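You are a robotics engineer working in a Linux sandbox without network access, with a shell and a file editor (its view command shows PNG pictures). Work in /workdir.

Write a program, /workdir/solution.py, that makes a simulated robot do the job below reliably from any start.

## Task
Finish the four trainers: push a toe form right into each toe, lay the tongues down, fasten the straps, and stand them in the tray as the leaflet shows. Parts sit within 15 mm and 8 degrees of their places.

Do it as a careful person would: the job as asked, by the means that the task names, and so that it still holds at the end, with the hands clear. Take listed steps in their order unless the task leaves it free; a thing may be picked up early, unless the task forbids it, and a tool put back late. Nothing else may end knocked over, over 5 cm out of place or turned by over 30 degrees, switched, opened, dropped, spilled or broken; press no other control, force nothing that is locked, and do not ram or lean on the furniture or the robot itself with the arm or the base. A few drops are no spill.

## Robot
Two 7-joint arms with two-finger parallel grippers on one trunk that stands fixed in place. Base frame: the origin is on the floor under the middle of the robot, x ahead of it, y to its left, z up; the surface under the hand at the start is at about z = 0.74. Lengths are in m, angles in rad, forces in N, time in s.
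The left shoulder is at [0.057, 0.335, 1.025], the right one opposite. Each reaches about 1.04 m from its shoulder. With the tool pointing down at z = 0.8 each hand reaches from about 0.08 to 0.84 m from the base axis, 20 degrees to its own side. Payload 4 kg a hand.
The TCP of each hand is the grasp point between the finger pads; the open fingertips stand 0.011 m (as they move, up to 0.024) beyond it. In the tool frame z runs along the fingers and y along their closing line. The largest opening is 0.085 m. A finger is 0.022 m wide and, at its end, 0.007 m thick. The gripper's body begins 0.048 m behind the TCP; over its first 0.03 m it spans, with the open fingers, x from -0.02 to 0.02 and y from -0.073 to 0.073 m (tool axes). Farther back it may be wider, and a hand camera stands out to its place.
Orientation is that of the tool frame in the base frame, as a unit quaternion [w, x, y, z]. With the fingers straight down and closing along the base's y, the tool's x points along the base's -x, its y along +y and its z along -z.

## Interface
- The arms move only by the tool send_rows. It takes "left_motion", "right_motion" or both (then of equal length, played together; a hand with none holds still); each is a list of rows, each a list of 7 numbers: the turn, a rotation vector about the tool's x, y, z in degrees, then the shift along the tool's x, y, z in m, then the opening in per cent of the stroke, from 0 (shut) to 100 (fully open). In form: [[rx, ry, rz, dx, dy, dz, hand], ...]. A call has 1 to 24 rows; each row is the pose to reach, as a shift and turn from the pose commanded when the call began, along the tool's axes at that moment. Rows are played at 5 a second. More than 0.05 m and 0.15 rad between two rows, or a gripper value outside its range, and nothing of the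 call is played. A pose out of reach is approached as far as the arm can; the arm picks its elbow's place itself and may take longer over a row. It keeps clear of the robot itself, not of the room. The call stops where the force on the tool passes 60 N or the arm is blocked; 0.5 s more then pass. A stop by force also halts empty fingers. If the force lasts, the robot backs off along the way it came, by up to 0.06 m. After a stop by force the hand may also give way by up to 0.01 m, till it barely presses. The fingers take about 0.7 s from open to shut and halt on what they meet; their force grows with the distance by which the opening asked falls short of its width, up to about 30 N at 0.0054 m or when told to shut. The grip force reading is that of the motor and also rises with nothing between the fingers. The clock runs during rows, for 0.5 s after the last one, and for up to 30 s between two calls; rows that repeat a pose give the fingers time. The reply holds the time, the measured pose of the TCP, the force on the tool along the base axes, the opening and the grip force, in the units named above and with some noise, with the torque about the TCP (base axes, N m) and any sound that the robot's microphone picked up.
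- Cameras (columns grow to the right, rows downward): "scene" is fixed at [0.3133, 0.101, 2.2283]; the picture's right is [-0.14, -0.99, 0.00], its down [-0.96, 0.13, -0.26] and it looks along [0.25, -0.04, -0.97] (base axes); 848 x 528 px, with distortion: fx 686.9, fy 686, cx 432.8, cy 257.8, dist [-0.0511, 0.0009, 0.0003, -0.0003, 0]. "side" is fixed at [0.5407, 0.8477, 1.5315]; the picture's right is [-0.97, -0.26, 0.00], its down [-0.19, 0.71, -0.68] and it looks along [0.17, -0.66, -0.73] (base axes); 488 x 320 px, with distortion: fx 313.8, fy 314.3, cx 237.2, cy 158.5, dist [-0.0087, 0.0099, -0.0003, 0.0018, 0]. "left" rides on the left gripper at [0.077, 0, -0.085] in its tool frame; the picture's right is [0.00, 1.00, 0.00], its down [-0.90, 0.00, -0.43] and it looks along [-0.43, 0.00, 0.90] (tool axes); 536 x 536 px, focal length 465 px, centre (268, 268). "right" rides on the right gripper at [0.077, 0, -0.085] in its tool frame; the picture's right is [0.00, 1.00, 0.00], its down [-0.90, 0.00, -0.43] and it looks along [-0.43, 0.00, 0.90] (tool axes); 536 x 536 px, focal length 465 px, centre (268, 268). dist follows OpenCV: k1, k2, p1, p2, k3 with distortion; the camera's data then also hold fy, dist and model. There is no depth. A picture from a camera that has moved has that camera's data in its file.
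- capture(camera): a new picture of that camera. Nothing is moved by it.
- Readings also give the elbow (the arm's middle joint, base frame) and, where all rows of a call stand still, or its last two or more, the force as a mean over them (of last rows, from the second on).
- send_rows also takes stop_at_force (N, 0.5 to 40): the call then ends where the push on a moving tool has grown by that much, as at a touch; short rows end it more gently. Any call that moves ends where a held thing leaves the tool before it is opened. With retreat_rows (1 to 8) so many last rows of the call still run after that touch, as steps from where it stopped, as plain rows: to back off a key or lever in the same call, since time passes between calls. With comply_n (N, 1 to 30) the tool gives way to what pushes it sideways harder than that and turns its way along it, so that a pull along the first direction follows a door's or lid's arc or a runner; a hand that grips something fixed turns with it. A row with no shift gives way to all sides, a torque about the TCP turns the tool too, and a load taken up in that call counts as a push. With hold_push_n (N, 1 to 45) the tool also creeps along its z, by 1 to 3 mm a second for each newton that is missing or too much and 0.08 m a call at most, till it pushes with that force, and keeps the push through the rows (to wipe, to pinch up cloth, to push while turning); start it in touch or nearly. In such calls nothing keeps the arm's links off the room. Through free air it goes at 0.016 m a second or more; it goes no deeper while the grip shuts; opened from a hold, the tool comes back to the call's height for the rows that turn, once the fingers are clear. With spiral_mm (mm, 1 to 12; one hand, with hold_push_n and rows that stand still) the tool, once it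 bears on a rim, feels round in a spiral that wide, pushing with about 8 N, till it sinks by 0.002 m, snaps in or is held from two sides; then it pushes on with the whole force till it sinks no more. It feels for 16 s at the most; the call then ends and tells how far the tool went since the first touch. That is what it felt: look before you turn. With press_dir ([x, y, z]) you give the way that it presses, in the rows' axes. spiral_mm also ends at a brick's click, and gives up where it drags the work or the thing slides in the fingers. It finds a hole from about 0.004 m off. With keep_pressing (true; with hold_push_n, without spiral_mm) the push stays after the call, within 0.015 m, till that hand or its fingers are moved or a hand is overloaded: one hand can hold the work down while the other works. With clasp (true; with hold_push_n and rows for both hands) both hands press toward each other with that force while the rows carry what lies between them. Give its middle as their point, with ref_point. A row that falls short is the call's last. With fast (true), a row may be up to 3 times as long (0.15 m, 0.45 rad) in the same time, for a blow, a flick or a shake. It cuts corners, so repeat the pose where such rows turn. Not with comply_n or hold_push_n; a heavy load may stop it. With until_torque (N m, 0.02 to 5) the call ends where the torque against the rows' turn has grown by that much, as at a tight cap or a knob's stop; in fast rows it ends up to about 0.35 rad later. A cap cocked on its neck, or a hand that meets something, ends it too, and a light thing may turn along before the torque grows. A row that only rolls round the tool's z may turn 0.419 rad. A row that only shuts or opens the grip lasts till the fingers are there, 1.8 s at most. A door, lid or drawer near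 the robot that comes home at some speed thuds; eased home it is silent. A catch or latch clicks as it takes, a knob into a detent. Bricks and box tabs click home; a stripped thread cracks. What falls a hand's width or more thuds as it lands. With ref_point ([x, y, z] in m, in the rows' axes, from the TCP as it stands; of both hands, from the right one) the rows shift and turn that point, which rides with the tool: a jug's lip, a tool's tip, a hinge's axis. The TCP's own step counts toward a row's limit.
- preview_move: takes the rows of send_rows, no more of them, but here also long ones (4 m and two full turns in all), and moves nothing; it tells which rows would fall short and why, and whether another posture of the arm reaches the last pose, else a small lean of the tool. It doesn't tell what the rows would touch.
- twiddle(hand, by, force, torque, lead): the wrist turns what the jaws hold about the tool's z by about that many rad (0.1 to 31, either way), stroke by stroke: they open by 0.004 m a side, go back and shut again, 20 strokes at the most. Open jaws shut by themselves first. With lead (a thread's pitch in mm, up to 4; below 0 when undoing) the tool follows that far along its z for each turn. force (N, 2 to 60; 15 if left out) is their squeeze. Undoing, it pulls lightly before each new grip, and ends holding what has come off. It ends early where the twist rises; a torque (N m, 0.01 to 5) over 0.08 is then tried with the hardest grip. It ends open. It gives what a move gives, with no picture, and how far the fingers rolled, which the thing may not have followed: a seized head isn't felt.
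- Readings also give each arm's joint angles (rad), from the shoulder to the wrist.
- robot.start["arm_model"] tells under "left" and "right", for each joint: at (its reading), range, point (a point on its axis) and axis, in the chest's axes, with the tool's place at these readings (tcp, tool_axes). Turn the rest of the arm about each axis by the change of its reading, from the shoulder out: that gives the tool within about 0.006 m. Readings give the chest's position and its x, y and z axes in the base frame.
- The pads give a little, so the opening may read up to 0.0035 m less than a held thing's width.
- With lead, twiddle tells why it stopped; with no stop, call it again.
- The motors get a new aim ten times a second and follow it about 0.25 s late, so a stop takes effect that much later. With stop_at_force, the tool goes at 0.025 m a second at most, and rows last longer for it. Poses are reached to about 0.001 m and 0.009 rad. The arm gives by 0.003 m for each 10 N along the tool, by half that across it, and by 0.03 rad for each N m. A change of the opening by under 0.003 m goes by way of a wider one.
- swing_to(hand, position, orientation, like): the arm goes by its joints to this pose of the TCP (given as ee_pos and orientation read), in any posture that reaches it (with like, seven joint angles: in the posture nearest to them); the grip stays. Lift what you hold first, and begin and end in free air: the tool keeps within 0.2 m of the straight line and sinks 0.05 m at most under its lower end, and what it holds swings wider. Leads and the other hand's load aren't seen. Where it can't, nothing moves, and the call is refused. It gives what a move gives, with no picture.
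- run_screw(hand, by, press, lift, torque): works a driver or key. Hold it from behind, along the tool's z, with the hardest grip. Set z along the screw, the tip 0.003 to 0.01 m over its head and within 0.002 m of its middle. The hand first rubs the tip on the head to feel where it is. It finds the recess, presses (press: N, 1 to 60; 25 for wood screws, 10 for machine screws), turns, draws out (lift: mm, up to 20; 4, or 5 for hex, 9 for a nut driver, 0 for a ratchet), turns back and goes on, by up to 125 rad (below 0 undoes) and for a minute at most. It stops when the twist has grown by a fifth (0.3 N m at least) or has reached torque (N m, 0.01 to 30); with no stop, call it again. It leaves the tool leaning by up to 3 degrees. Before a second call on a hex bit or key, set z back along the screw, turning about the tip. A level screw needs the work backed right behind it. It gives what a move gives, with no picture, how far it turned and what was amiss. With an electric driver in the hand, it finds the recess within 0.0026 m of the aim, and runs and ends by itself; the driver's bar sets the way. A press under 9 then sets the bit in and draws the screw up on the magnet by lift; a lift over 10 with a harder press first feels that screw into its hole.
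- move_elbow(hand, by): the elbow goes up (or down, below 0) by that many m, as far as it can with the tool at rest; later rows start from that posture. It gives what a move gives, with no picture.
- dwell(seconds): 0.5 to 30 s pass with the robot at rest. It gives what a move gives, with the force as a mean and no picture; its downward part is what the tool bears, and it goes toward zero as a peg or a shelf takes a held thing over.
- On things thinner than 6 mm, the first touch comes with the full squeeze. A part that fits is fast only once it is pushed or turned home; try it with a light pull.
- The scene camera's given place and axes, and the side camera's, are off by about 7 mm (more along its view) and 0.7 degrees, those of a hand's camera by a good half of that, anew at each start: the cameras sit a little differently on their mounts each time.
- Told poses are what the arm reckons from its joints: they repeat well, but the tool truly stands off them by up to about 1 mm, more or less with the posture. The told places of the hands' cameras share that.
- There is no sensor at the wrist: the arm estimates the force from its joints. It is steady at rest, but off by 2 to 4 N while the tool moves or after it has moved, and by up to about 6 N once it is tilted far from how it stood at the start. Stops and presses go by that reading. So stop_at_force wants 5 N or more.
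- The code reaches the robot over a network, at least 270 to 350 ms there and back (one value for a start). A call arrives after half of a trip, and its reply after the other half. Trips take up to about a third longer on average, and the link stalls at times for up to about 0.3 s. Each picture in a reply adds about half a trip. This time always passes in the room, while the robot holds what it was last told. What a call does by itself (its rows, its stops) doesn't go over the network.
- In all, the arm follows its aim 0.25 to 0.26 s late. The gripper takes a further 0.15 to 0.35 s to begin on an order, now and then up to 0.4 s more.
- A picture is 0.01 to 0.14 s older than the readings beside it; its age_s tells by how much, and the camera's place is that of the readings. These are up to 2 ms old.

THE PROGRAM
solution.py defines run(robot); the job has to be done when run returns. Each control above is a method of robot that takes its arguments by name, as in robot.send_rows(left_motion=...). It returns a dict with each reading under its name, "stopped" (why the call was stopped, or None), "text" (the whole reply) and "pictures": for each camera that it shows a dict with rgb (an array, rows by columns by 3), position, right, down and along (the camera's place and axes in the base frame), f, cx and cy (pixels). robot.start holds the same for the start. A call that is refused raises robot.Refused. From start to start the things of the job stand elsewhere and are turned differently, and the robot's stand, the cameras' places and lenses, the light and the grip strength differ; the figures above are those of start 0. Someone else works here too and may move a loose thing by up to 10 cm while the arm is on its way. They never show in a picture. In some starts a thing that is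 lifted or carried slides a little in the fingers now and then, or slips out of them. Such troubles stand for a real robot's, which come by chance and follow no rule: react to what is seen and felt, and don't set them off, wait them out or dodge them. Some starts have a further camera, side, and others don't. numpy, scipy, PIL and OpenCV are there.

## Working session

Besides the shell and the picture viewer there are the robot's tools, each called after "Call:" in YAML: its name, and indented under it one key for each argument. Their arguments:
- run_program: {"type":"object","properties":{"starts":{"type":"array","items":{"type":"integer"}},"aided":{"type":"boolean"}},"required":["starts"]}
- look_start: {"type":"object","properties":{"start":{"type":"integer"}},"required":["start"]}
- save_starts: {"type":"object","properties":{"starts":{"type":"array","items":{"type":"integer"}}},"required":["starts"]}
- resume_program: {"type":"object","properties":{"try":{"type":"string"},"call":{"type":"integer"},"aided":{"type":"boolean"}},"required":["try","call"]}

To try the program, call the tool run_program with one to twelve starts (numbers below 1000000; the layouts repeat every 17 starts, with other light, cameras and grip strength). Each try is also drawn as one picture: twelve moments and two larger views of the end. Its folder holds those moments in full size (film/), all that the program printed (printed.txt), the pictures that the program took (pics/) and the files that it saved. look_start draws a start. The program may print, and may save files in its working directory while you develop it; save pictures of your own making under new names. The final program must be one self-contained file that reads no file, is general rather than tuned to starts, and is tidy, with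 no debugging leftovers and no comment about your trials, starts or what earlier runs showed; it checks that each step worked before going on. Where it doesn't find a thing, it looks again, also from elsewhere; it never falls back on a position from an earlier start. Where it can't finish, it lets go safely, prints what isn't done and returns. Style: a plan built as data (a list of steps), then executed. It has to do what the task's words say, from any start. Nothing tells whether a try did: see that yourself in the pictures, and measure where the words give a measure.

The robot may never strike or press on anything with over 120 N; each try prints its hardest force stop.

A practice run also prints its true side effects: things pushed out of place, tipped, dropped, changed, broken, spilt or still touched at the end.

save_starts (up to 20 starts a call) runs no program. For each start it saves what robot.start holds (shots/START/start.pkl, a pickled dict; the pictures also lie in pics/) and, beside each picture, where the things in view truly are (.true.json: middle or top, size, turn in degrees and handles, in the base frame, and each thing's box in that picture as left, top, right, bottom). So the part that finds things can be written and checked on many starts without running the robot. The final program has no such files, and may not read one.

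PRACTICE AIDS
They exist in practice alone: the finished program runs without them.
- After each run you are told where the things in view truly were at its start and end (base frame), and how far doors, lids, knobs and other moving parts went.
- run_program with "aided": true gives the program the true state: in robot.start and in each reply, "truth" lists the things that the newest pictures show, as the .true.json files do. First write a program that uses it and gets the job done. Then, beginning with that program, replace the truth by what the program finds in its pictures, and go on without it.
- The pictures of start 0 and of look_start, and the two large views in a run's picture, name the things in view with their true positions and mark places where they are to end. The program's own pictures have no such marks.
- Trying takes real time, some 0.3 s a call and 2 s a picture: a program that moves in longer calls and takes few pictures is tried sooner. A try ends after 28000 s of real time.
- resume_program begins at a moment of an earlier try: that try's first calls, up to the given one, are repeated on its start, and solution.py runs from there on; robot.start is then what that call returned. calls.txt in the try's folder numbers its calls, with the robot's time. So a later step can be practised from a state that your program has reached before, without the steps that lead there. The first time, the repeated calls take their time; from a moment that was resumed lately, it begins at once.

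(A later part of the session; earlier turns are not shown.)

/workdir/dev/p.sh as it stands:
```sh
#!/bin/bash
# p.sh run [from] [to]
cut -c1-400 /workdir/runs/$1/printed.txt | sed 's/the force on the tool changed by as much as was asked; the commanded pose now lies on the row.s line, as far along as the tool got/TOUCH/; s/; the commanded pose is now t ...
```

Call:
resume_program:
  try: "021_start105"
  call: 268
  aided: true

```text
start 105: the program ran to its end; ended at 714 s after 35 calls; force stops 0; side effects: none; picture: runs/023_start105/film.png
truly, at the start (base frame, m): pair tray middle [0.661, 0.083, 0.752], turned -90.0 degrees; blue left trainer middle [0.648, 0.397, 0.793], turned -86.0 degrees; toe form middle [0.966, 0.453, 0.76], turned 133.0 degrees; blue right trainer middle [0.628, 0.585, 0.793], turned -73.0 degrees; toe form middle [0.891, 0.305, 0.76], turned -169.0 degrees; green left trainer middle [0.642, -0.363, 0.793], turned -97.0 degrees; toe form middle [0.851, -0.193, 0.76], turned -1.0 degrees; green right trainer middle [0.643, -0.199, 0.793], turned -94.0 degrees; toe form middle [0.886, -0.339, 0.76], turned 127.0 degrees; green right strap end middle [0.651, -0.122, 0.88], turned to 68.8 degrees (shut 0.0, open 70.0); green right inner collar middle [0.61, -0.169, 0.812], turned to -0.0 degrees (shut 0.0, open 28.0); green right tongue middle [0.667, -0.201, 0.845], turned to 60.0 degrees (shut 0.0, open 75.0); green right strap middle [0.649, -0.14, 0.824], turned to 86.0 degrees (shut 0.0, open 88.0); green right outer collar middle [0.607, -0.226, 0.812], turned to -0.0 degrees (shut 0.0, open 28.0); blue left strap end middle [0.657, 0.32, 0.88], turned to 68.8 degrees (shut 0.0, open 70.0); blue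 left inner collar middle [0.616, 0.367, 0.812], turned to -0.0 degrees (shut 0.0, open 28.0)
truly, at the end (base frame, m): pair tray middle [0.661, 0.083, 0.752], turned -90.0 degrees; blue left trainer middle [0.641, 0.396, 0.793], turned -86.0 degrees; toe form middle [0.719, 0.615, 0.783], turned -73.0 degrees; blue right trainer middle [0.673, 0.602, 0.793], turned -72.0 degrees; toe form middle [0.621, 0.401, 0.791], turned -84.0 degrees; green left trainer middle [0.651, -0.365, 0.793], turned -96.0 degrees; toe form middle [0.8, -0.18, 0.76], turned -7.0 degrees; green right trainer middle [0.657, -0.197, 0.793], turned -94.0 degrees; toe form middle [0.659, -0.193, 0.846], turned -77.0 degrees; blue left outer collar middle [0.604, 0.422, 0.812], turned to -0.0 degrees (shut 0.0, open 28.0); blue left inner collar middle [0.609, 0.366, 0.812], turned to -0.0 degrees (shut 0.0, open 28.0); blue left tongue middle [0.665, 0.399, 0.845], turned to 59.9 degrees (shut 0.0, open 75.0); blue left strap middle [0.649, 0.336, 0.824], turned to 87.8 degrees (shut 0.0, open 88.0); blue left strap end middle [0.651, 0.316, 0.878], turned to 70.2 degrees (shut 0.0, open 70.0); blue right outer collar middle [0.649, 0.564, 0.812], turned to -0.0 degrees (shut 0.0, open 28.0); blue right inner collar middle [0.631, 0.618, 0.812], turned to -0.0 degrees (shut 0.0, open 28.0)
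truly, parts that move: green right strap end turns from 0 (shut) to 70 (open) degrees: 68.8 at the start, 68.8 to 68.8 on the way, 68.8 at the end; green right inner collar turns from 0 (shut) to 28 (open) degrees: -0 at the start, -0 to -0 on the way, -0 at the end; green right tongue turns from 0 (shut) to 75 (open) degrees: 60 at the start, 60 to 70.3 on the way, 70.3 at the end; green right strap turns from 0 (shut) to 88 (open) degrees: 86 at the start, 86 to 86 on the way, 86 at the end; green right outer collar turns from 0 (shut) to 28 (open) degrees: -0 at the start, -0 to 0.9 on the way, 0.9 at the end; blue left strap end turns from 0 (shut) to 70 (open) degrees: 68.8 at the start, 68.8 to 70.2 on the way, 70.2 at the end; blue left inner collar turns from 0 (shut) to 28 (open) degrees: -0 at the start, -0 to -0 on the way, -0 at the end; green left strap end turns from 0 (shut) to 70 (open) degrees: 68.9 at the start, 68.9 to 68.9 on the way, 68.9 at the end
] t19 y2
```

```bash
cd /workdir; dev/p.sh 023_start105
```

```text
A start shoe d[0 0.] y0 t0 | form [16 -2 42.] t2 y0
0 50 0.005 shoe d[0 0.] y0 t0 | form [23 -2 42.] t2 y-1
4 50 0.005 shoe d[0 0.] y0 t0 | form [31 -2 42.] t1 y-1
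-4 50 0.005 shoe d[0 0.] y0 t0 | form [39 -3 43.] t0 y-1
0 40 0.005 shoe d[6 0.] y1 t0 | form [39 -2 43.] t0 y-1
0 50 0.03 shoe d[6 0.] y1 t0 | form [48 -2 43.] t1 y-1
blue left cost 1.9 pitch 25 shoe d[-0 -1.] y0 t0 | form [-21  6 51.] t18 y1
  tilt 0 [-1. -1. 52.] [-20.   5.  51.] g73.2
  tilt 16 [-1. -1. 52.] [-21.   5.  51.] g73.2
  tilt 21 [-0. -1. 53.] [-20.   6.  51.] g73.2
  tilt 26 [ 0. -1. 52.] [-21.   6.  50.] g73.2
  tilt 31 [-1. -1. 52.] [-20.   6.  50.] g73.2
  tilt 36 [ 0. -1. 52.] [-20.   5.  50.] g73.2
  tilt 41 [ 0. -1. 53.] [-20.   5.  50.] g73.2
  tilt 46 [ 0. -0. 52.] [-20.   6.  50.] g73.2
  end shoe d[-0 -1.] y0 t0 | form [-20  6 51.] t19 y2
```

```bash
cd /workdir && ls && wc -l src/* dev/*
```

```text
dev
pics
runs
shots
solution.py
src
src_v1
src_v2
start0
v
     138 src/1_geometry.py
     139 src/2_shapes.py
     420 src/3_vision.py
     176 src/4_arms.py
     176 src/5_planner.py
     213 src/6_motions.py
      77 src/7_bench.py
     427 src/8_worker.py
      52 src/9_plan.py
       3 dev/build.sh
      37 dev/cal.py
       3 dev/d.sh
      17 dev/e1.py
      20 dev/e2.py
      26 dev/e3.py
      28 dev/e4.py
      31 dev/e5.py
      33 dev/e6.py
      27 dev/e7.py
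       5 dev/ed.py
      51 dev/env.py
      37 dev/geo.py
      11 dev/inhand.py
      14 dev/last.sh
      19 dev/lay.py
       2 dev/leaflets.pkl
     140 dev/lib0.py
     102 dev/log.py
      14 dev/mont.py
      19 dev/mounts8.pkl
       3 dev/p.sh
      12 dev/picks.py
       3 dev/planall.sh
      23 dev/plantest.py
      10 dev/show.py
      21 dev/t_glance.py
      23 dev/t_inspect.py
   16343 dev/views9.pkl
      44 dev/x0.py
      30 dev/x1.py
      35 dev/x2.py
      27 dev/x3.py
       2 dev/xs.sh
   19033 total
```

```bash
cd /workdir && cat src/1_geometry.py src/2_*.py
```

```text
"""Finish four trainers: toe forms in, tongues down, straps fastened, then into the tray.

The hand cameras find the things by fitting their known shapes to the pictures. Each motion is
chosen from a family of tool poses that is checked for reach and for room, and each step of the
plan is checked by sight before the next one begins.

Poses are 4x4 matrices in metres, angles are in degrees. A thing's own frame has its origin under
its middle, x toward its toe or nose and z up; shapes are given in that frame in millimetres.
"""
import heapq
import itertools
import math
from collections import Counter
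from contextlib import suppress
from dataclasses import dataclass, replace
from functools import lru_cache, partial

import cv2
import numpy as np
from scipy.optimize import least_squares
from scipy.spatial import cKDTree
from scipy.spatial.transform import Rotation

HANDS = ("left", "right")
TABLE_Z = 0.74
FULL_GAP = 0.085


class Setback(Exception):
    """Something did not work; the step it belongs to may be tried again."""


# ---------------------------------------------------------------------------------- geometry

def mm(*values):
    return np.array(values, float) / 1000


def turn(axis, degrees):
    c, s = math.cos(math.radians(degrees)), math.sin(math.radians(degrees))
    i, j = {"x": (1, 2), "y": (2, 0), "z": (0, 1)}[axis]
    matrix = np.eye(3)
    matrix[i, i], matrix[i, j], matrix[j, i], matrix[j, j] = c, -s, s, c
    return matrix


def pose(position=(0, 0, 0), rotation=None):
    matrix = np.eye(4)
    matrix[:3, 3] = position
    if rotation is not None:
        matrix[:3, :3] = rotation
    return matrix


def level(x, y, yaw, z=0.0):
    return pose((x, y, z), turn("z", yaw))


def heading(frame):
    return math.degrees(math.atan2(frame[1, 0], frame[0, 0]))


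def wrapped(degrees):
    return (degrees + 180) % 360 - 180


def inverse(frame):
    return pose(-frame[:3, :3].T @ frame[:3, 3], frame[:3, :3].T)


def carry(frame, points):
    return np.asarray(points) @ frame[:3, :3].T + frame[:3, 3]


def shifted(frame, x=0.0, y=0.0, z=0.0):
    return pose((x, y, z)) @ frame


def apart(a, b):
    """Level distance and difference of heading between two poses."""
    return math.dist(a[:2, 3], b[:2, 3]), abs(wrapped(heading(a) - heading(b)))


def aim(yaw=0.0, pitch=0.0, roll=0.0, spin=0.0):
    """Tool rotation: fingers down and camera ahead, then leaning ahead and to the left."""
    lean = turn("z", yaw) @ turn("x", roll) @ turn("y", -pitch)
    return lean @ turn("z", spin) @ np.diag([1.0, -1.0, -1.0])


def subdivided(start, goals, step, degrees=7.5):
    """Poses after start that lead through the goals in steps no larger than those given."""
    poses = []
    for goal in goals:
        shift = goal[:3, 3] - start[:3, 3]
        twist = Rotation.from_matrix(start[:3, :3].T @ goal[:3, :3]).as_rotvec()
        count = max(1, math.ceil(np.linalg.norm(shift) / step),
                    math.ceil(math.degrees(np.linalg.norm(twist)) / degrees))
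        shares = np.arange(1, count + 1)[:, None] / count
        turns = Rotation.from_rotvec(shares * twist).as_matrix()
        poses += [pose(start[:3, 3] + share * shift, start[:3, :3] @ part)
                  for share, part in zip(shares, turns)]
        start = goal
    return poses


def ring(half, z=None):
    """Closed outline in metres from its left half in millimetres."""
    left = np.array([row if z is None else (*row, z) for row in half], float) / 1000
    return np.vstack([left, left[::-1] * (1, -1, 1)])


def resampled(line, count):
    run = np.r_[0, np.cumsum(np.linalg.norm(np.diff(line, axis=0), axis=1))]
    marks = np.linspace(0, run[-1], count)
    return np.column_stack([np.interp(marks, run, column) for column in line.T])


def skin(*lines, spacing=0.008):
    """Points on the surface that spans the given lines."""
    length = max(np.linalg.norm(np.diff(line, axis=0), axis=1).sum() for line in lines)
    lines = [resampled(line, math.ceil(length / spacing) + 1) for line in lines]
    points = [lines[0]]
    for lower, upper in zip(lines, lines[1:]):
        points += [np.linspace(a, b, math.ceil(math.dist(a, b) / spacing) + 1)[1:]
                   for a, b in zip(lower, upper)]
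    return np.vstack(points)


def corners(boxes):
    """Corner points of boxes given as rows (x0, x1, y0, y1, z0, z1)."""
    picks = list(itertools.product((0, 1), (2, 3), (4, 5)))
    return np.asarray(boxes)[:, picks]


def ramp(value, low, high):
    return np.clip((value - low) / (high - low), 0, 1)


# ------------------------------------------------------------------------------------ shapes

SOLE = [(-113, 0), (-110, 15), (-100, 29), (-85, 37), (-65, 38), (-40, 38), (-10, 40), (20, 42),
        (50, 43), (80, 38), (100, 30), (114, 17), (121, 0)]
UPPER = [(-103, 0), (-98, 16), (-80, 28), (-50, 34), (-20, 38), (20, 39), (50, 38), (80, 32),
         (100, 22), (113, 0)]
COLLAR = [(-113, 0, 102), (-109, 11, 101), (-97, 19, 96), (-80, 23, 86), (-60, 28, 81),
          (-45, 31, 85), (-30, 33, 88), (-10, 33, 81), (10, 30, 73), (24, 17, 69), (30, 0, 68)]
OPENING = [(-104, 0, 102), (-100, 9, 99), (-80, 15, 86), (-60, 19, 81), (-45, 22, 85),
           (-30, 25, 88), (-10, 26, 80), (5, 22, 73), (18, 14, 68), (24, 0, 66)]
INSOLE = [(-100, 0), (-98, 16), (-80, 26), (-50, 27), (-20, 28), (20, 33), (100, 30)]
TOE_MESH = [(68, 0, 57), (66, 11, 56), (58, 20, 56), (50, 26, 54), (70, 25, 51), (90, 19, 49),
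            (102, 10, 48), (106, 0, 48)]
TONGUE = [(0, 0, 0), (-8, 22, 3), (-11, 27, 30), (-10, 27, 50), (-7, 16, 66), (-3, 0, 73)]
STRAP_OPEN = [(38, 62), (54, 80), (65, 111), (84, 130), (85, 150), (70, 173)]
STRAP_SHUT = [(39, 62), (34, 80), (20, 92), (0, 96), (-20, 92), (-34, 80), (-40, 60)]
FORM_SECTIONS = [(-57.5, 15.3, 39.2), (-45, 21.1, 38.8), (-30, 25.4, 37.7), (-15, 29.3, 36),
                 (0, 30.1, 33.5), (15, 29.8, 30.4), (30, 27.9, 26.8), (42, 23.3, 22.5),
                 (50, 17.5, 17.5), (55, 10.1, 10.4), (57.5, 5.1, 1.3)]
FORM_ARCHES = [np.array([mm(x, width * math.cos(t), height * abs(math.sin(t)) ** 1.22)
                         for t in np.linspace(0, math.pi, 11)])
               for x, width, height in FORM_SECTIONS]
WAIST, TAIL = 0.056, 0.037  # the openings that the fingers read round a form's middle and rear
FORM_TAPER = 0.62  # by how much they lessen for each unit that the form slides down
FORM_SPREAD = 40  # mm from its middle at which a form bears on the table, on the whole
TRAY_HALF = mm(131, 212)
TRAY_HEIGHT = 0.024
TRAY_FLOOR = 0.005
BAY_WIDTH = 0.104


def disc(x, z, radius):
    angles = np.linspace(0, 2 * math.pi, 12, endpoint=False)
    return np.array([mm(x + radius * math.cos(t), radius * math.sin(t), z) for t in angles])


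def rectangle(half_x, half_y, z):
    return np.array([(-half_x, -half_y, z), (half_x, -half_y, z), (half_x, half_y, z),
                     (-half_x, half_y, z), (-half_x, -half_y, z)])


def tongue_outline(down):
    return carry(pose(mm(31, 0, 68), turn("y", -60 if down else 0)), ring(TONGUE))


def strap_edges(side, shut):
    bends = STRAP_SHUT if shut else STRAP_OPEN
    return [np.array([mm(x, side * y, z) for y, z in bends]) for x in (-8, 14)]


@lru_cache(maxsize=None)
def shoe_surface(side, tongue_down, strapped):
    tongue = tongue_outline(tongue_down)
    half = len(tongue) // 2
    return np.vstack([skin(ring(SOLE, 3), ring(SOLE, 27), ring(UPPER, 45), ring(COLLAR)),
                      skin(tongue[:half], tongue[[0, half]], tongue[half:][::-1]),
                      skin(*strap_edges(side, strapped))])


@dataclass(eq=False)
class Thing:
    pose: np.ndarray

    def cloud(self):
        return carry(self.pose, self.surface)

    def __str__(self):
        return type(self).__name__.lower()


@dataclass(eq=False)
class Shoe(Thing):
    colour: str
    side: int  # where the strap is hinged: +1 (its left) on a right shoe, -1 on a left shoe
    shortfall: float = None  # mm by which its form is short of the toe; None while it has none
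    tongue_down: bool = False
    strapped: bool = False

    @property
    def filled(self):
        return self.shortfall is not None and self.shortfall < 4.5

    @property
    def surface(self):
        return shoe_surface(self.side, self.tongue_down, self.strapped)

    def __str__(self):
        return f"{self.colour} {'right' if self.side > 0 else 'left'} trainer"


class Form(Thing):
    surface = skin(*FORM_ARCHES)


class Tray(Thing):
    """Its x runs along the bays, away from the wall that is labelled for the heels."""

    surface = np.vstack(
        [skin(rectangle(*TRAY_HALF, 0.008), rectangle(*TRAY_HALF, TRAY_HEIGHT),
              rectangle(*(TRAY_HALF - 0.004), TRAY_HEIGHT))]
        + [skin(np.array([(x, k * BAY_WIDTH, 0.012) for x in (-TRAY_HALF[0], TRAY_HALF[0])]))
           for k in (-1, 0, 1)])

    def bay(self, number):
        """Middle of a bay's floor, counted from the left as seen from the heel side."""
        return self.pose @ pose((0, (1.5 - number) * BAY_WIDTH, TRAY_FLOOR))

    def holds(self, point):
        return bool(np.all(np.abs(carry(inverse(self.pose), point)[:2]) < TRAY_HALF))


class Leaflet(Thing):
    """A card folded like a tent; its origin is the middle of its front edge."""

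    edges = [mm((x, -210, z), (x, 210, z)) for x, z in ((0, 0), (170, 235), (220, 0))]
    surface = skin(*edges, spacing=0.012)


def finger_reach(gap):
    """How far the fingertips stand beyond the TCP; they swing forward as they close."""
    return 0.011 + 0.95 * (math.sqrt(0.05715 ** 2 - (gap / 2 - 0.005) ** 2) - 0.0431)


def hand_boxes(gap):
    """The half y > 0 of the hand as boxes in the tool frame, from the fingertip to the wrist."""
    h, tip, wide = 500 * gap, 1000 * finger_reach(gap), gap / FULL_GAP
    return mm((-11, 11, h, h + 8, tip - 10, tip),
              (-11, 11, h, h + 14, tip - 40, tip - 10),
              (-14, 14, h, h + 22, tip - 46, tip - 38),
              (-20, 20, h, h + 31, tip - 60, tip - 45),
              (-20, 20, 0, 46 + 27 * wide, tip - 75, tip - 60),
              (-20, 20, 0, 62 + 11 * wide, -95, tip - 75),
              (-38, 38, 0, 42, -165, -65),
              (30, 100, 0, 24, -120, -80),
              (-60, -30, 0, 20, -120, -84),
              (40, 95, 0, 45, -168, -140),
              (-48, 48, 0, 48, -350, -140))
```

```bash
cd /workdir && cat src/3_*.py
```

```text
# ------------------------------------------------------------------------------------ vision

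CAMERA_MOUNT = pose((0.077, 0, -0.085), turn("y", -25.5) @ turn("z", 90))
TABLE_TINT = np.float32([0.62, 1.0, 0.78])

# For each kind of patch in a thing's outline: how well each class of pixel speaks for it.
PATCHES = {
    "around": {},
    "leather": {"white": 1, "grey": 0.2, "blue": 0.5, "green": 0.5, "table": -1, "dark": -1},
    "blue": {"blue": 2, "table": -1, "dark": -1},
    "green": {"green": 2, "table": -0.5, "dark": -1},
    "lining": {"white": 0.5, "grey": 0.5, "table": -0.5, "dark": -0.3},
    "black": {"dark": 1, "white": -1, "grey": -1, "table": -1, "blue": -1, "green": -1},
    "sticker": {"white": 2, "grey": 2, "dark": -2},
    "tongue": {"white": 0.8, "grey": 0.4, "blue": 0.8, "green": 0.8, "table": -0.5},
    "strap": {"white": 0.5, "grey": 0.1, "table": -0.5, "dark": -0.5},
    "plain": {"white": 1, "grey": 1, "table": -1, "dark": -1},
}
PATCH_CODES = {name: code for code, name in enumerate(PATCHES, 1)}


@lru_cache(maxsize=None)
def shoe_patches(colour, side, tongue_down, strapped):
    rear, front = strap_edges(side, strapped)
    parts = [("leather", np.vstack([ring(SOLE, 3), ring(SOLE, 27), ring(UPPER, 45)]), "hull"),
             ("leather", np.vstack([ring(UPPER, 45), ring(COLLAR)]), "hull"),
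             (colour, ring(TOE_MESH), "outline"),
             ("lining", ring(OPENING), "outline"),
             ("black", ring(INSOLE, 24), "lining"),
             ("sticker", disc(-60, 24, 10), "black"),
             ("tongue", tongue_outline(tongue_down), "hull")]
    parts += [("strap", np.vstack([rear[i:i + 2], front[i:i + 2]]), "hull")
              for i in range(len(rear) - 1)]
    toe_inward = level(0, 0, 1.15 * side)
    return [(kind, carry(toe_inward, points), manner) for kind, points, manner in parts]


def patches(thing):
    """How a thing looks: (kind, points, how it is drawn or what it shows through), in order."""
    if isinstance(thing, Shoe):
        return shoe_patches(thing.colour, thing.side, thing.tongue_down, thing.strapped)
    if isinstance(thing, Form):
        shell = np.vstack(FORM_ARCHES)
        return [("around", shell * (1.2, 1.35, 1), "hull"), ("black", shell, "hull"),
                ("sticker", disc(-31, 37.5, 8), "outline")]
    if isinstance(thing, Tray):
        body = np.vstack([rectangle(*TRAY_HALF, TRAY_HEIGHT), rectangle(*(TRAY_HALF - 0.003), 0)])
        return [("around", body * (1.1, 1.06, 1), "hull"), ("plain", body, "hull")]
    return [("plain", np.vstack(thing.edges), "hull")]


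def classify(rgb):
    """Soft classes of the pixels; the table's own green serves to even out light and cast."""
    image = cv2.GaussianBlur(rgb.astype(np.float32), (0, 0), 1.0) + 8
    red, green, blue = np.log(image).transpose(2, 0, 1)
    cloth = (2 * green - red - blue > 0.55) & (green - blue > 0.15) & (image[..., 1] > 70)
    reference = np.median(image[cloth], 0) if cloth.mean() > 0.01 else 150 * TABLE_TINT
    image *= TABLE_TINT / reference
    red, green, blue = np.log(image).transpose(2, 0, 1)
    over_red, over_blue = green - red, green - blue
    cloth = (cloth & (image[..., 1] > 0.6) & (over_blue > 0.17)).astype(np.float32)
    light = ((cv2.blur(cloth * image[..., 1], (201, 201)) + 0.02)
             / (cv2.blur(cloth, (201, 201)) + 0.02))
    bright = image[..., 1] / light
    speckle = cv2.getStructuringElement(cv2.MORPH_ELLIPSE, (7, 7))
    dark = ramp(cv2.morphologyEx(bright, cv2.MORPH_OPEN, speckle), 0.62, 0.44)
    tinted = ramp(over_red, 0.17, 0.33) * (1 - dark)
    table = tinted * ramp(over_blue - 0.25 * over_red, -0.02, 0.05)
    mesh = ramp(over_blue, -0.10, -0.20) * (1 - dark - tinted)
    plain = 1 - dark - tinted - mesh
    white = plain * ramp(bright, 1.0, 1.35)
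    return {"dark": dark, "table": table, "green": tinted - table, "blue": mesh,
            "white": white, "grey": plain - white,
            "dyed": ramp(np.abs(np.maximum(green, blue) - red), 0.2, 0.35)}, bright


def tool_of(shot):
    told = pose(shot["position"], np.column_stack([shot[k] for k in ("right", "down", "along")]))
    return told @ inverse(CAMERA_MOUNT)


def sight_pads(shots):
    """Points on the edges of the open pads (tool frame) and the directions in which they show."""
    tip, half = finger_reach(FULL_GAP), FULL_GAP / 2
    edges = [((-0.007, half, tip), (0.007, half, tip), -1),
             ((-0.011, half, tip - 0.005), (-0.011, half, tip - 0.028), -1),
             ((0.011, half + 0.0013, tip - 0.005), (0.011, half + 0.0013, tip - 0.022), 1)]
    spots = np.vstack([np.linspace(a, b, 16) * (1, s, 1) for a, b, _ in edges for s in (1, -1)])
    brighter = np.repeat([way * s for _, _, way in edges for s in (1, -1)], 16)
    greys = [np.log(shot["rgb"].astype(np.float32).mean(2) + 8) for shot in shots]
    focus, centre = shots[0]["f"], np.array([shots[0]["cx"], shots[0]["cy"]]) - 0.5

    def directions(changes):
        seen = carry(inverse(CAMERA_MOUNT), spots) - changes[:, None, :3]
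        roll = changes[:, None, 3:] / 0.06 * (1, -1)
        return (seen[..., :2] + roll * seen[..., 1::-1]) / seen[..., 2:]

    best = np.zeros(4)
    for step, count, rolls, blur in ((0.0012, 15, 0, 3), (0.0004, 4, 4, 1.5), (0.0001, 4, 4, 1)):
        slope = np.median([np.gradient(cv2.GaussianBlur(grey, (0, 0), blur), axis=1) * blur
                           for grey in greys], 0)
        span = range(-count, count + 1)
        grid = best + step * np.array(list(itertools.product(span, span, span,
                                                             range(-rolls, rolls + 1))))
        slopes = cv2.remap(slope, np.float32(directions(grid) * focus + centre), None,
                           cv2.INTER_LINEAR)
        best = grid[np.tanh(4 * brighter * slopes).mean(1).argmax()]
    return spots, directions(best[None])[0]


def matched_rays(shots):
    """For each pair of pictures: both tool poses and the rays to the features that they share."""
    sift, matcher = cv2.SIFT_create(contrastThreshold=0.02), cv2.BFMatcher()
    marked = []
    for shot in shots:
        marks, traits = sift.detectAndCompute(cv2.cvtColor(shot["rgb"], cv2.COLOR_RGB2GRAY), None)
        if len(marks) > 10:
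            plane = (np.array([m.pt for m in marks]) + 0.25 - (shot["cx"], shot["cy"])) / shot["f"]
            marked.append((tool_of(shot), np.column_stack([plane, np.ones(len(marks))]), traits))
    pairs = []
    for (tool_a, rays_a, traits_a), (tool_b, rays_b, traits_b) in itertools.combinations(marked, 2):
        sure = [(first.queryIdx, first.trainIdx)
                for first, second in matcher.knnMatch(traits_a, traits_b, k=2)
                if first.distance < 0.7 * second.distance]
        if len(sure) > 10 and math.dist(tool_a[:3, 3], tool_b[:3, 3]) > 0.05:
            in_a, in_b = np.array(sure).T
            pairs.append((tool_a, tool_b, rays_a[in_a], rays_b[in_b]))
    return pairs


def calibrate_mount(shots):
    """The camera's true pose on the hand: the pads show where they are and shared rays meet."""
    spots, shown = sight_pads(shots)
    pairs, focus = matched_rays(shots), shots[0]["f"]

    def mount(change):
        return CAMERA_MOUNT @ pose(change[:3], Rotation.from_rotvec(change[3:]).as_matrix())

    def misfit(change):
        seen = carry(inverse(mount(change)), spots)
        errors = [focus * (seen[:, :2] / seen[:, 2:] - shown).ravel(), change[3:] / 0.02]
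        for tool_a, tool_b, rays_a, rays_b in pairs:
            link = inverse(tool_a @ mount(change)) @ tool_b @ mount(change)
            normals = np.cross(link[:3, 3], rays_b @ link[:3, :3].T)
            errors.append(focus * (normals * rays_a).sum(1) / np.linalg.norm(normals, axis=1))
        return np.concatenate(errors)

    change = np.zeros(6)
    for tolerance in (8.0, 2.0, 0.6):
        change = least_squares(misfit, change, loss="cauchy", f_scale=tolerance, x_scale=0.005).x
    return mount(change)


class Picture:
    """A hand camera's picture, with the parts that the hand itself hides masked."""

    def __init__(self, shot, mount, gap):
        self.tool = tool_of(shot)
        self.camera = self.tool @ mount
        self.focus, self.centre = shot["f"], np.array([shot["cx"], shot["cy"]]) - 0.5
        self.classes, self.bright = classify(shot["rgb"])
        self.size = self.bright.shape
        hidden = np.zeros(self.size, np.uint8)
        for box, side in itertools.product(corners(hand_boxes(gap)[:4]), (1, -1)):
            self.fill(hidden, carry(self.tool, box * (1, side, 1)), 1)
        self.free = cv2.dilate(hidden, np.ones((13, 13))) == 0
        self.evidence = np.stack([np.zeros(self.size, np.float32)] + [
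            sum((weight * self.classes[name] for name, weight in weights.items()),
                np.zeros(self.size, np.float32)) for weights in PATCHES.values()])

    def project(self, points):
        seen = carry(inverse(self.camera), points)
        return seen[..., :2] / np.maximum(seen[..., 2:], 0.02) * self.focus + self.centre

    def ground(self, pixel, height):
        """Where a pixel's ray is at that height over the table."""
        ray = self.camera[:3, :3] @ np.r_[(pixel - self.centre) / self.focus, 1]
        return self.camera[:3, 3] + ray * (TABLE_Z + height - self.camera[2, 3]) / min(ray[2], -0.05)

    def sample(self, image, points):
        """The image at a grid of points, and which of them are in plain view."""
        u, v = np.float32(self.project(points)).transpose(2, 0, 1)
        return (cv2.remap(image, u, v, cv2.INTER_LINEAR),
                cv2.remap(np.float32(self.free), u, v, cv2.INTER_LINEAR) > 0.99)

    def fill(self, canvas, points, code, hull=True):
        outline = np.int32(np.round(self.project(points) * 16))
        cv2.fillPoly(canvas, [cv2.convexHull(outline) if hull else outline], code, shift=4)

    def draw(self, thing):
        canvas = np.zeros(self.size, np.uint8)
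        for kind, points, manner in patches(thing):
            points = carry(thing.pose, points)
            if manner in PATCH_CODES:
                layer = np.zeros_like(canvas)
                self.fill(layer, points, PATCH_CODES[manner])
                canvas[(layer == canvas) & (layer > 0)] = PATCH_CODES[kind]
            else:
                self.fill(canvas, points, PATCH_CODES[kind], manner == "hull")
        return canvas

    def besides(self, things):
        """Mask of what is hidden neither by the hand nor by these things."""
        covered = np.zeros(self.size, np.uint8)
        for thing in things:
            covered |= self.draw(thing) > PATCH_CODES["around"]
        return self.free & (cv2.dilate(covered, np.ones((5, 5))) == 0)

    def score(self, thing, mask):
        canvas = (self.draw(thing) * mask).ravel()
        pixels = np.flatnonzero(canvas)
        return float(self.evidence.reshape(len(self.evidence), -1)[canvas[pixels], pixels].sum())

    def share(self, canvas, kind, *names):
        """The part of a drawn patch that is of the named classes; None where it is not in view."""
        patch = canvas == PATCH_CODES[kind]
        if patch.sum() < 40:
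            return None
        return float(sum(self.classes[name][patch].mean() for name in names))

    def in_view(self, thing, mask):
        u, v = np.float32(self.project(thing.cloud()[None, ::5])).transpose(2, 0, 1)
        return float(cv2.remap(np.float32(mask), u, v, cv2.INTER_NEAREST).mean())

    def blobs(self, image, mask, height, least_area):
        """Middles of the blobs of a class that cover at least that area, largest first."""
        solid = cv2.morphologyEx(np.uint8((image > 0.5) & mask), cv2.MORPH_OPEN, np.ones((7, 7)))
        _, _, stats, middles = cv2.connectedComponentsWithStats(solid)
        found = []
        for pixels, middle in zip(stats[1:, cv2.CC_STAT_AREA], middles[1:]):
            place = self.ground(middle, height)
            area = pixels * (carry(inverse(self.camera), place)[2] / self.focus) ** 2
            if area > least_area:
                found.append((area, place))
        return [place for _, place in sorted(found, key=lambda entry: -entry[0])]


def likeness(thing, picture, mask):
    """From 0 to 1: how well the least convincing visible patch of a thing matches."""
    if isinstance(thing, Shoe):
        tests = [(thing.colour, thing.colour), ("black", "dark"),
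                 ("leather", "white", "grey", thing.colour)]
    elif isinstance(thing, Form):
        tests = [("black", "dark"), ("around", "table", "grey", "white")]
    else:
        tests = [("plain", "white", "grey"), ("around", "table", "dark")]
    canvas = picture.draw(thing) * mask
    shares = [picture.share(canvas, *test) for test in tests]
    return min((share for share in shares if share is not None), default=0.0)


def slide_on_table(x, y, swing):
    return level(x, y, math.degrees(swing))


def fit(thing, views, first=0.008, last=0.0004, change=slide_on_table):
    """Move a copy of a thing till it best explains the views (picture, mask); with its score."""
    lever = 0.6 * np.abs(thing.surface).max()
    moves = [np.array(move) * sign for sign in (1, -1)
             for move in ((1, 0, 0), (0, 1, 0), (0, 0, 1), (0, 0.7, 0.7), (0, 0.7, -0.7))]

    def score(candidate):
        return sum(picture.score(candidate, mask) for picture, mask in views)

    best, step = score(thing), first
    for _ in range(60):
        before = best
        for x, y, swing in np.array(moves) * step:
            candidate = replace(thing, pose=thing.pose @ change(x, y, swing / lever))
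            value = score(candidate)
            if value > best:
                best, thing = value, candidate
        if best == before:
            step /= 2
            if step < last:
                break
    return best, thing


def best_fit(guesses, views, keep=2, first=0.008):
    guesses = sorted(guesses, key=lambda guess: -sum(p.score(guess, mask) for p, mask in views))
    rough = [fit(guess, views, first, 0.002) for guess in guesses[:keep]]
    return fit(max(rough, key=lambda entry: entry[0])[1], views, 0.001)[1]


def poses_around(place, offset, turns, z=TABLE_Z):
    """Poses of every heading that put a thing's point (offset, 0) at a place."""
    return [level(*place[:2], yaw, z) @ pose((-offset, 0, 0)) for yaw in turns]


def find_shoes(picture, kinds, others=()):
    """Upright shoes in a picture, each a copy of that one of the kinds which it resembles most."""
    found = []
    for colour in sorted({kind.colour for kind in kinds}):
        for toe in picture.blobs(picture.classes[colour], picture.besides(others), 0.052, 0.0008):
            mask = picture.besides([*others, *found])
            guesses = [replace(kind, pose=frame) for kind in kinds if kind.colour == colour
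                       for frame in poses_around(toe, 0.081, range(0, 360, 12))]
            shoe = best_fit(guesses, [(picture, mask)], keep=3)
            if picture.in_view(shoe, mask) > 0.55 and likeness(shoe, picture, mask) > 0.6:
                found.append(shoe)
    return found


def find_forms(picture, tray, others=()):
    found = []
    for middle in picture.blobs(picture.classes["dark"], picture.besides(others), 0.02, 0.002):
        floor = TABLE_Z + (TRAY_FLOOR if tray and tray.holds(middle) else 0)
        for _ in range(2):
            mask = picture.besides([*others, *found])
            guesses = [Form(frame) for frame in poses_around(middle, 0, range(0, 360, 20), floor)]
            form = best_fit(guesses, [(picture, mask)], keep=3, first=0.016)
            form = best_fit([form, Form(form.pose @ level(0, 0, 180))], [(picture, mask)])
            if picture.in_view(form, mask) < 0.6 or likeness(form, picture, mask) < 0.72:
                break
            found.append(form)
    return found


def plain_blobs(views, height, least_area):
    return [middle for picture, mask in views for middle in picture.blobs(
        picture.classes["grey"] + picture.classes["white"], mask, height, least_area)]


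def find_tray(pictures, others):
    views = [(picture, picture.besides(others)) for picture in pictures]
    guesses = [Tray(frame) for middle in plain_blobs(views, TRAY_HEIGHT, 0.02)
               for frame in poses_around(middle, 0, range(-90, 90, 15))]
    guesses = [guess for guess in guesses if any(p.in_view(guess, p.free) > 0.6 for p in pictures)]
    if guesses:
        tray = best_fit(guesses, views, keep=3, first=0.032)
        if any(picture.in_view(tray, picture.free) > 0.6 and likeness(tray, picture, mask) > 0.75
               for picture, mask in views):
            return tray
    return None


def find_leaflet(pictures, table, others):
    views = [(picture, picture.besides(others)) for picture in pictures]
    guesses = [Leaflet(frame) for middle in plain_blobs(views, 0.055, 0.015)
               if table.right < middle[1] < table.left and middle[0] > table.front
               for frame in poses_around(middle, 0.04, (-15, 0, 15))]
    return best_fit(guesses, views, first=0.032) if guesses else None


@dataclass
class Table:
    front: float
    right: float
    left: float

    def bears(self, points):
        x, y = points[:, 0], points[:, 1]
        return x.min() > self.front + 0.01 and y.min() > self.right and y.max() < self.left


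def find_table(pictures):
    """The table's edges: where its green ends, seen from above, with a drop in brightness."""
    step = 0.002
    xs, ys = np.arange(0.3, 1.05, step), np.arange(-1.0, 1.0, step)
    grid = np.stack(np.meshgrid(xs, ys, TABLE_Z, indexing="ij"), -1)[:, :, 0]
    layers = [picture.sample(picture.classes["table"] * np.minimum(picture.bright, 1) ** 2, grid)
              for picture in pictures]
    cloth = np.max([values * seen for values, seen in layers], 0)

    def span(profile, places):
        inside = np.flatnonzero(profile > 0.65)
        if not len(inside):
            raise Setback("the table is not in view")
        return places[inside[0]], places[inside[-1]]

    return Table(span(np.percentile(cloth, 92, axis=1), xs)[0],
                 *span(np.percentile(cloth, 85, axis=0), ys))


def label_contrast(picture, tray):
    """How much brighter the middle of the tray's heel wall is than the rest; None if unseen."""
    ys, zs = np.arange(-0.09, 0.091, 0.003), np.arange(0.003, 0.018, 0.001)
    wall = np.stack(np.meshgrid(0.002 - TRAY_HALF[0], ys, zs, indexing="ij"), -1)[0]
    values, seen = picture.sample(picture.bright, carry(tray.pose, wall))
    if seen.mean() < 0.95:
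        return None
    columns = values.mean(1)
    return float(np.median(columns[np.abs(ys) < 0.04]) / np.median(columns[np.abs(ys) > 0.052]))




def find_disc(picture, frame, places, radius):
    """Of the places (mm), the one most like a light disc on black, and how like from 0 to 1."""
    places = mm(*places)
    light = np.float32(ramp(picture.bright, 0.35, 0.6))
    inside, outside = (picture.sample(light, carry(frame, places[:, None] + disc(0, 0, size)))[0]
                       for size in (0.8 * radius, 1.3 * radius))
    contrast = inside.mean(1) - outside[:, 2:-1].mean(1)
    return 1000 * places[contrast.argmax()], contrast.max()


def form_shortfall(picture, shoe):
    """By how many mm the sticker of a shoe's form is short of its place; None in an empty shoe."""
    sticker, contrast = find_disc(picture, shoe.pose,
                                  itertools.product(range(-42, 25), range(-12, 13), [61.5]), 8)
    if contrast > 0.55:
        return 19 - sticker[0]
    insole_label = itertools.product(range(-67, -53), range(-6, 7), [24])
    return None if find_disc(picture, shoe.pose, insole_label, 9.8)[1] > 0.8 else math.inf


def closures(picture, shoe):
    """Whether a shoe's tongue lies down and its strap runs across it, as seen from above."""
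    def share(name, *lines):
        return picture.sample(picture.classes[name],
                              carry(shoe.pose, skin(*lines, spacing=0.002))[None])[0].mean()

    tongue = share("dyed", *(mm((x, -15, z), (x, 15, z)) for x, z in ((-13, 93), (-23, 99))))
    strap = share("white", *(mm(*((x, shoe.side * y, z) for y, z in STRAP_SHUT[2:6]))
                             for x in (-3, 7)))
    return bool(tongue > 0.4), bool(tongue > 0.4 and strap > 0.8)
```

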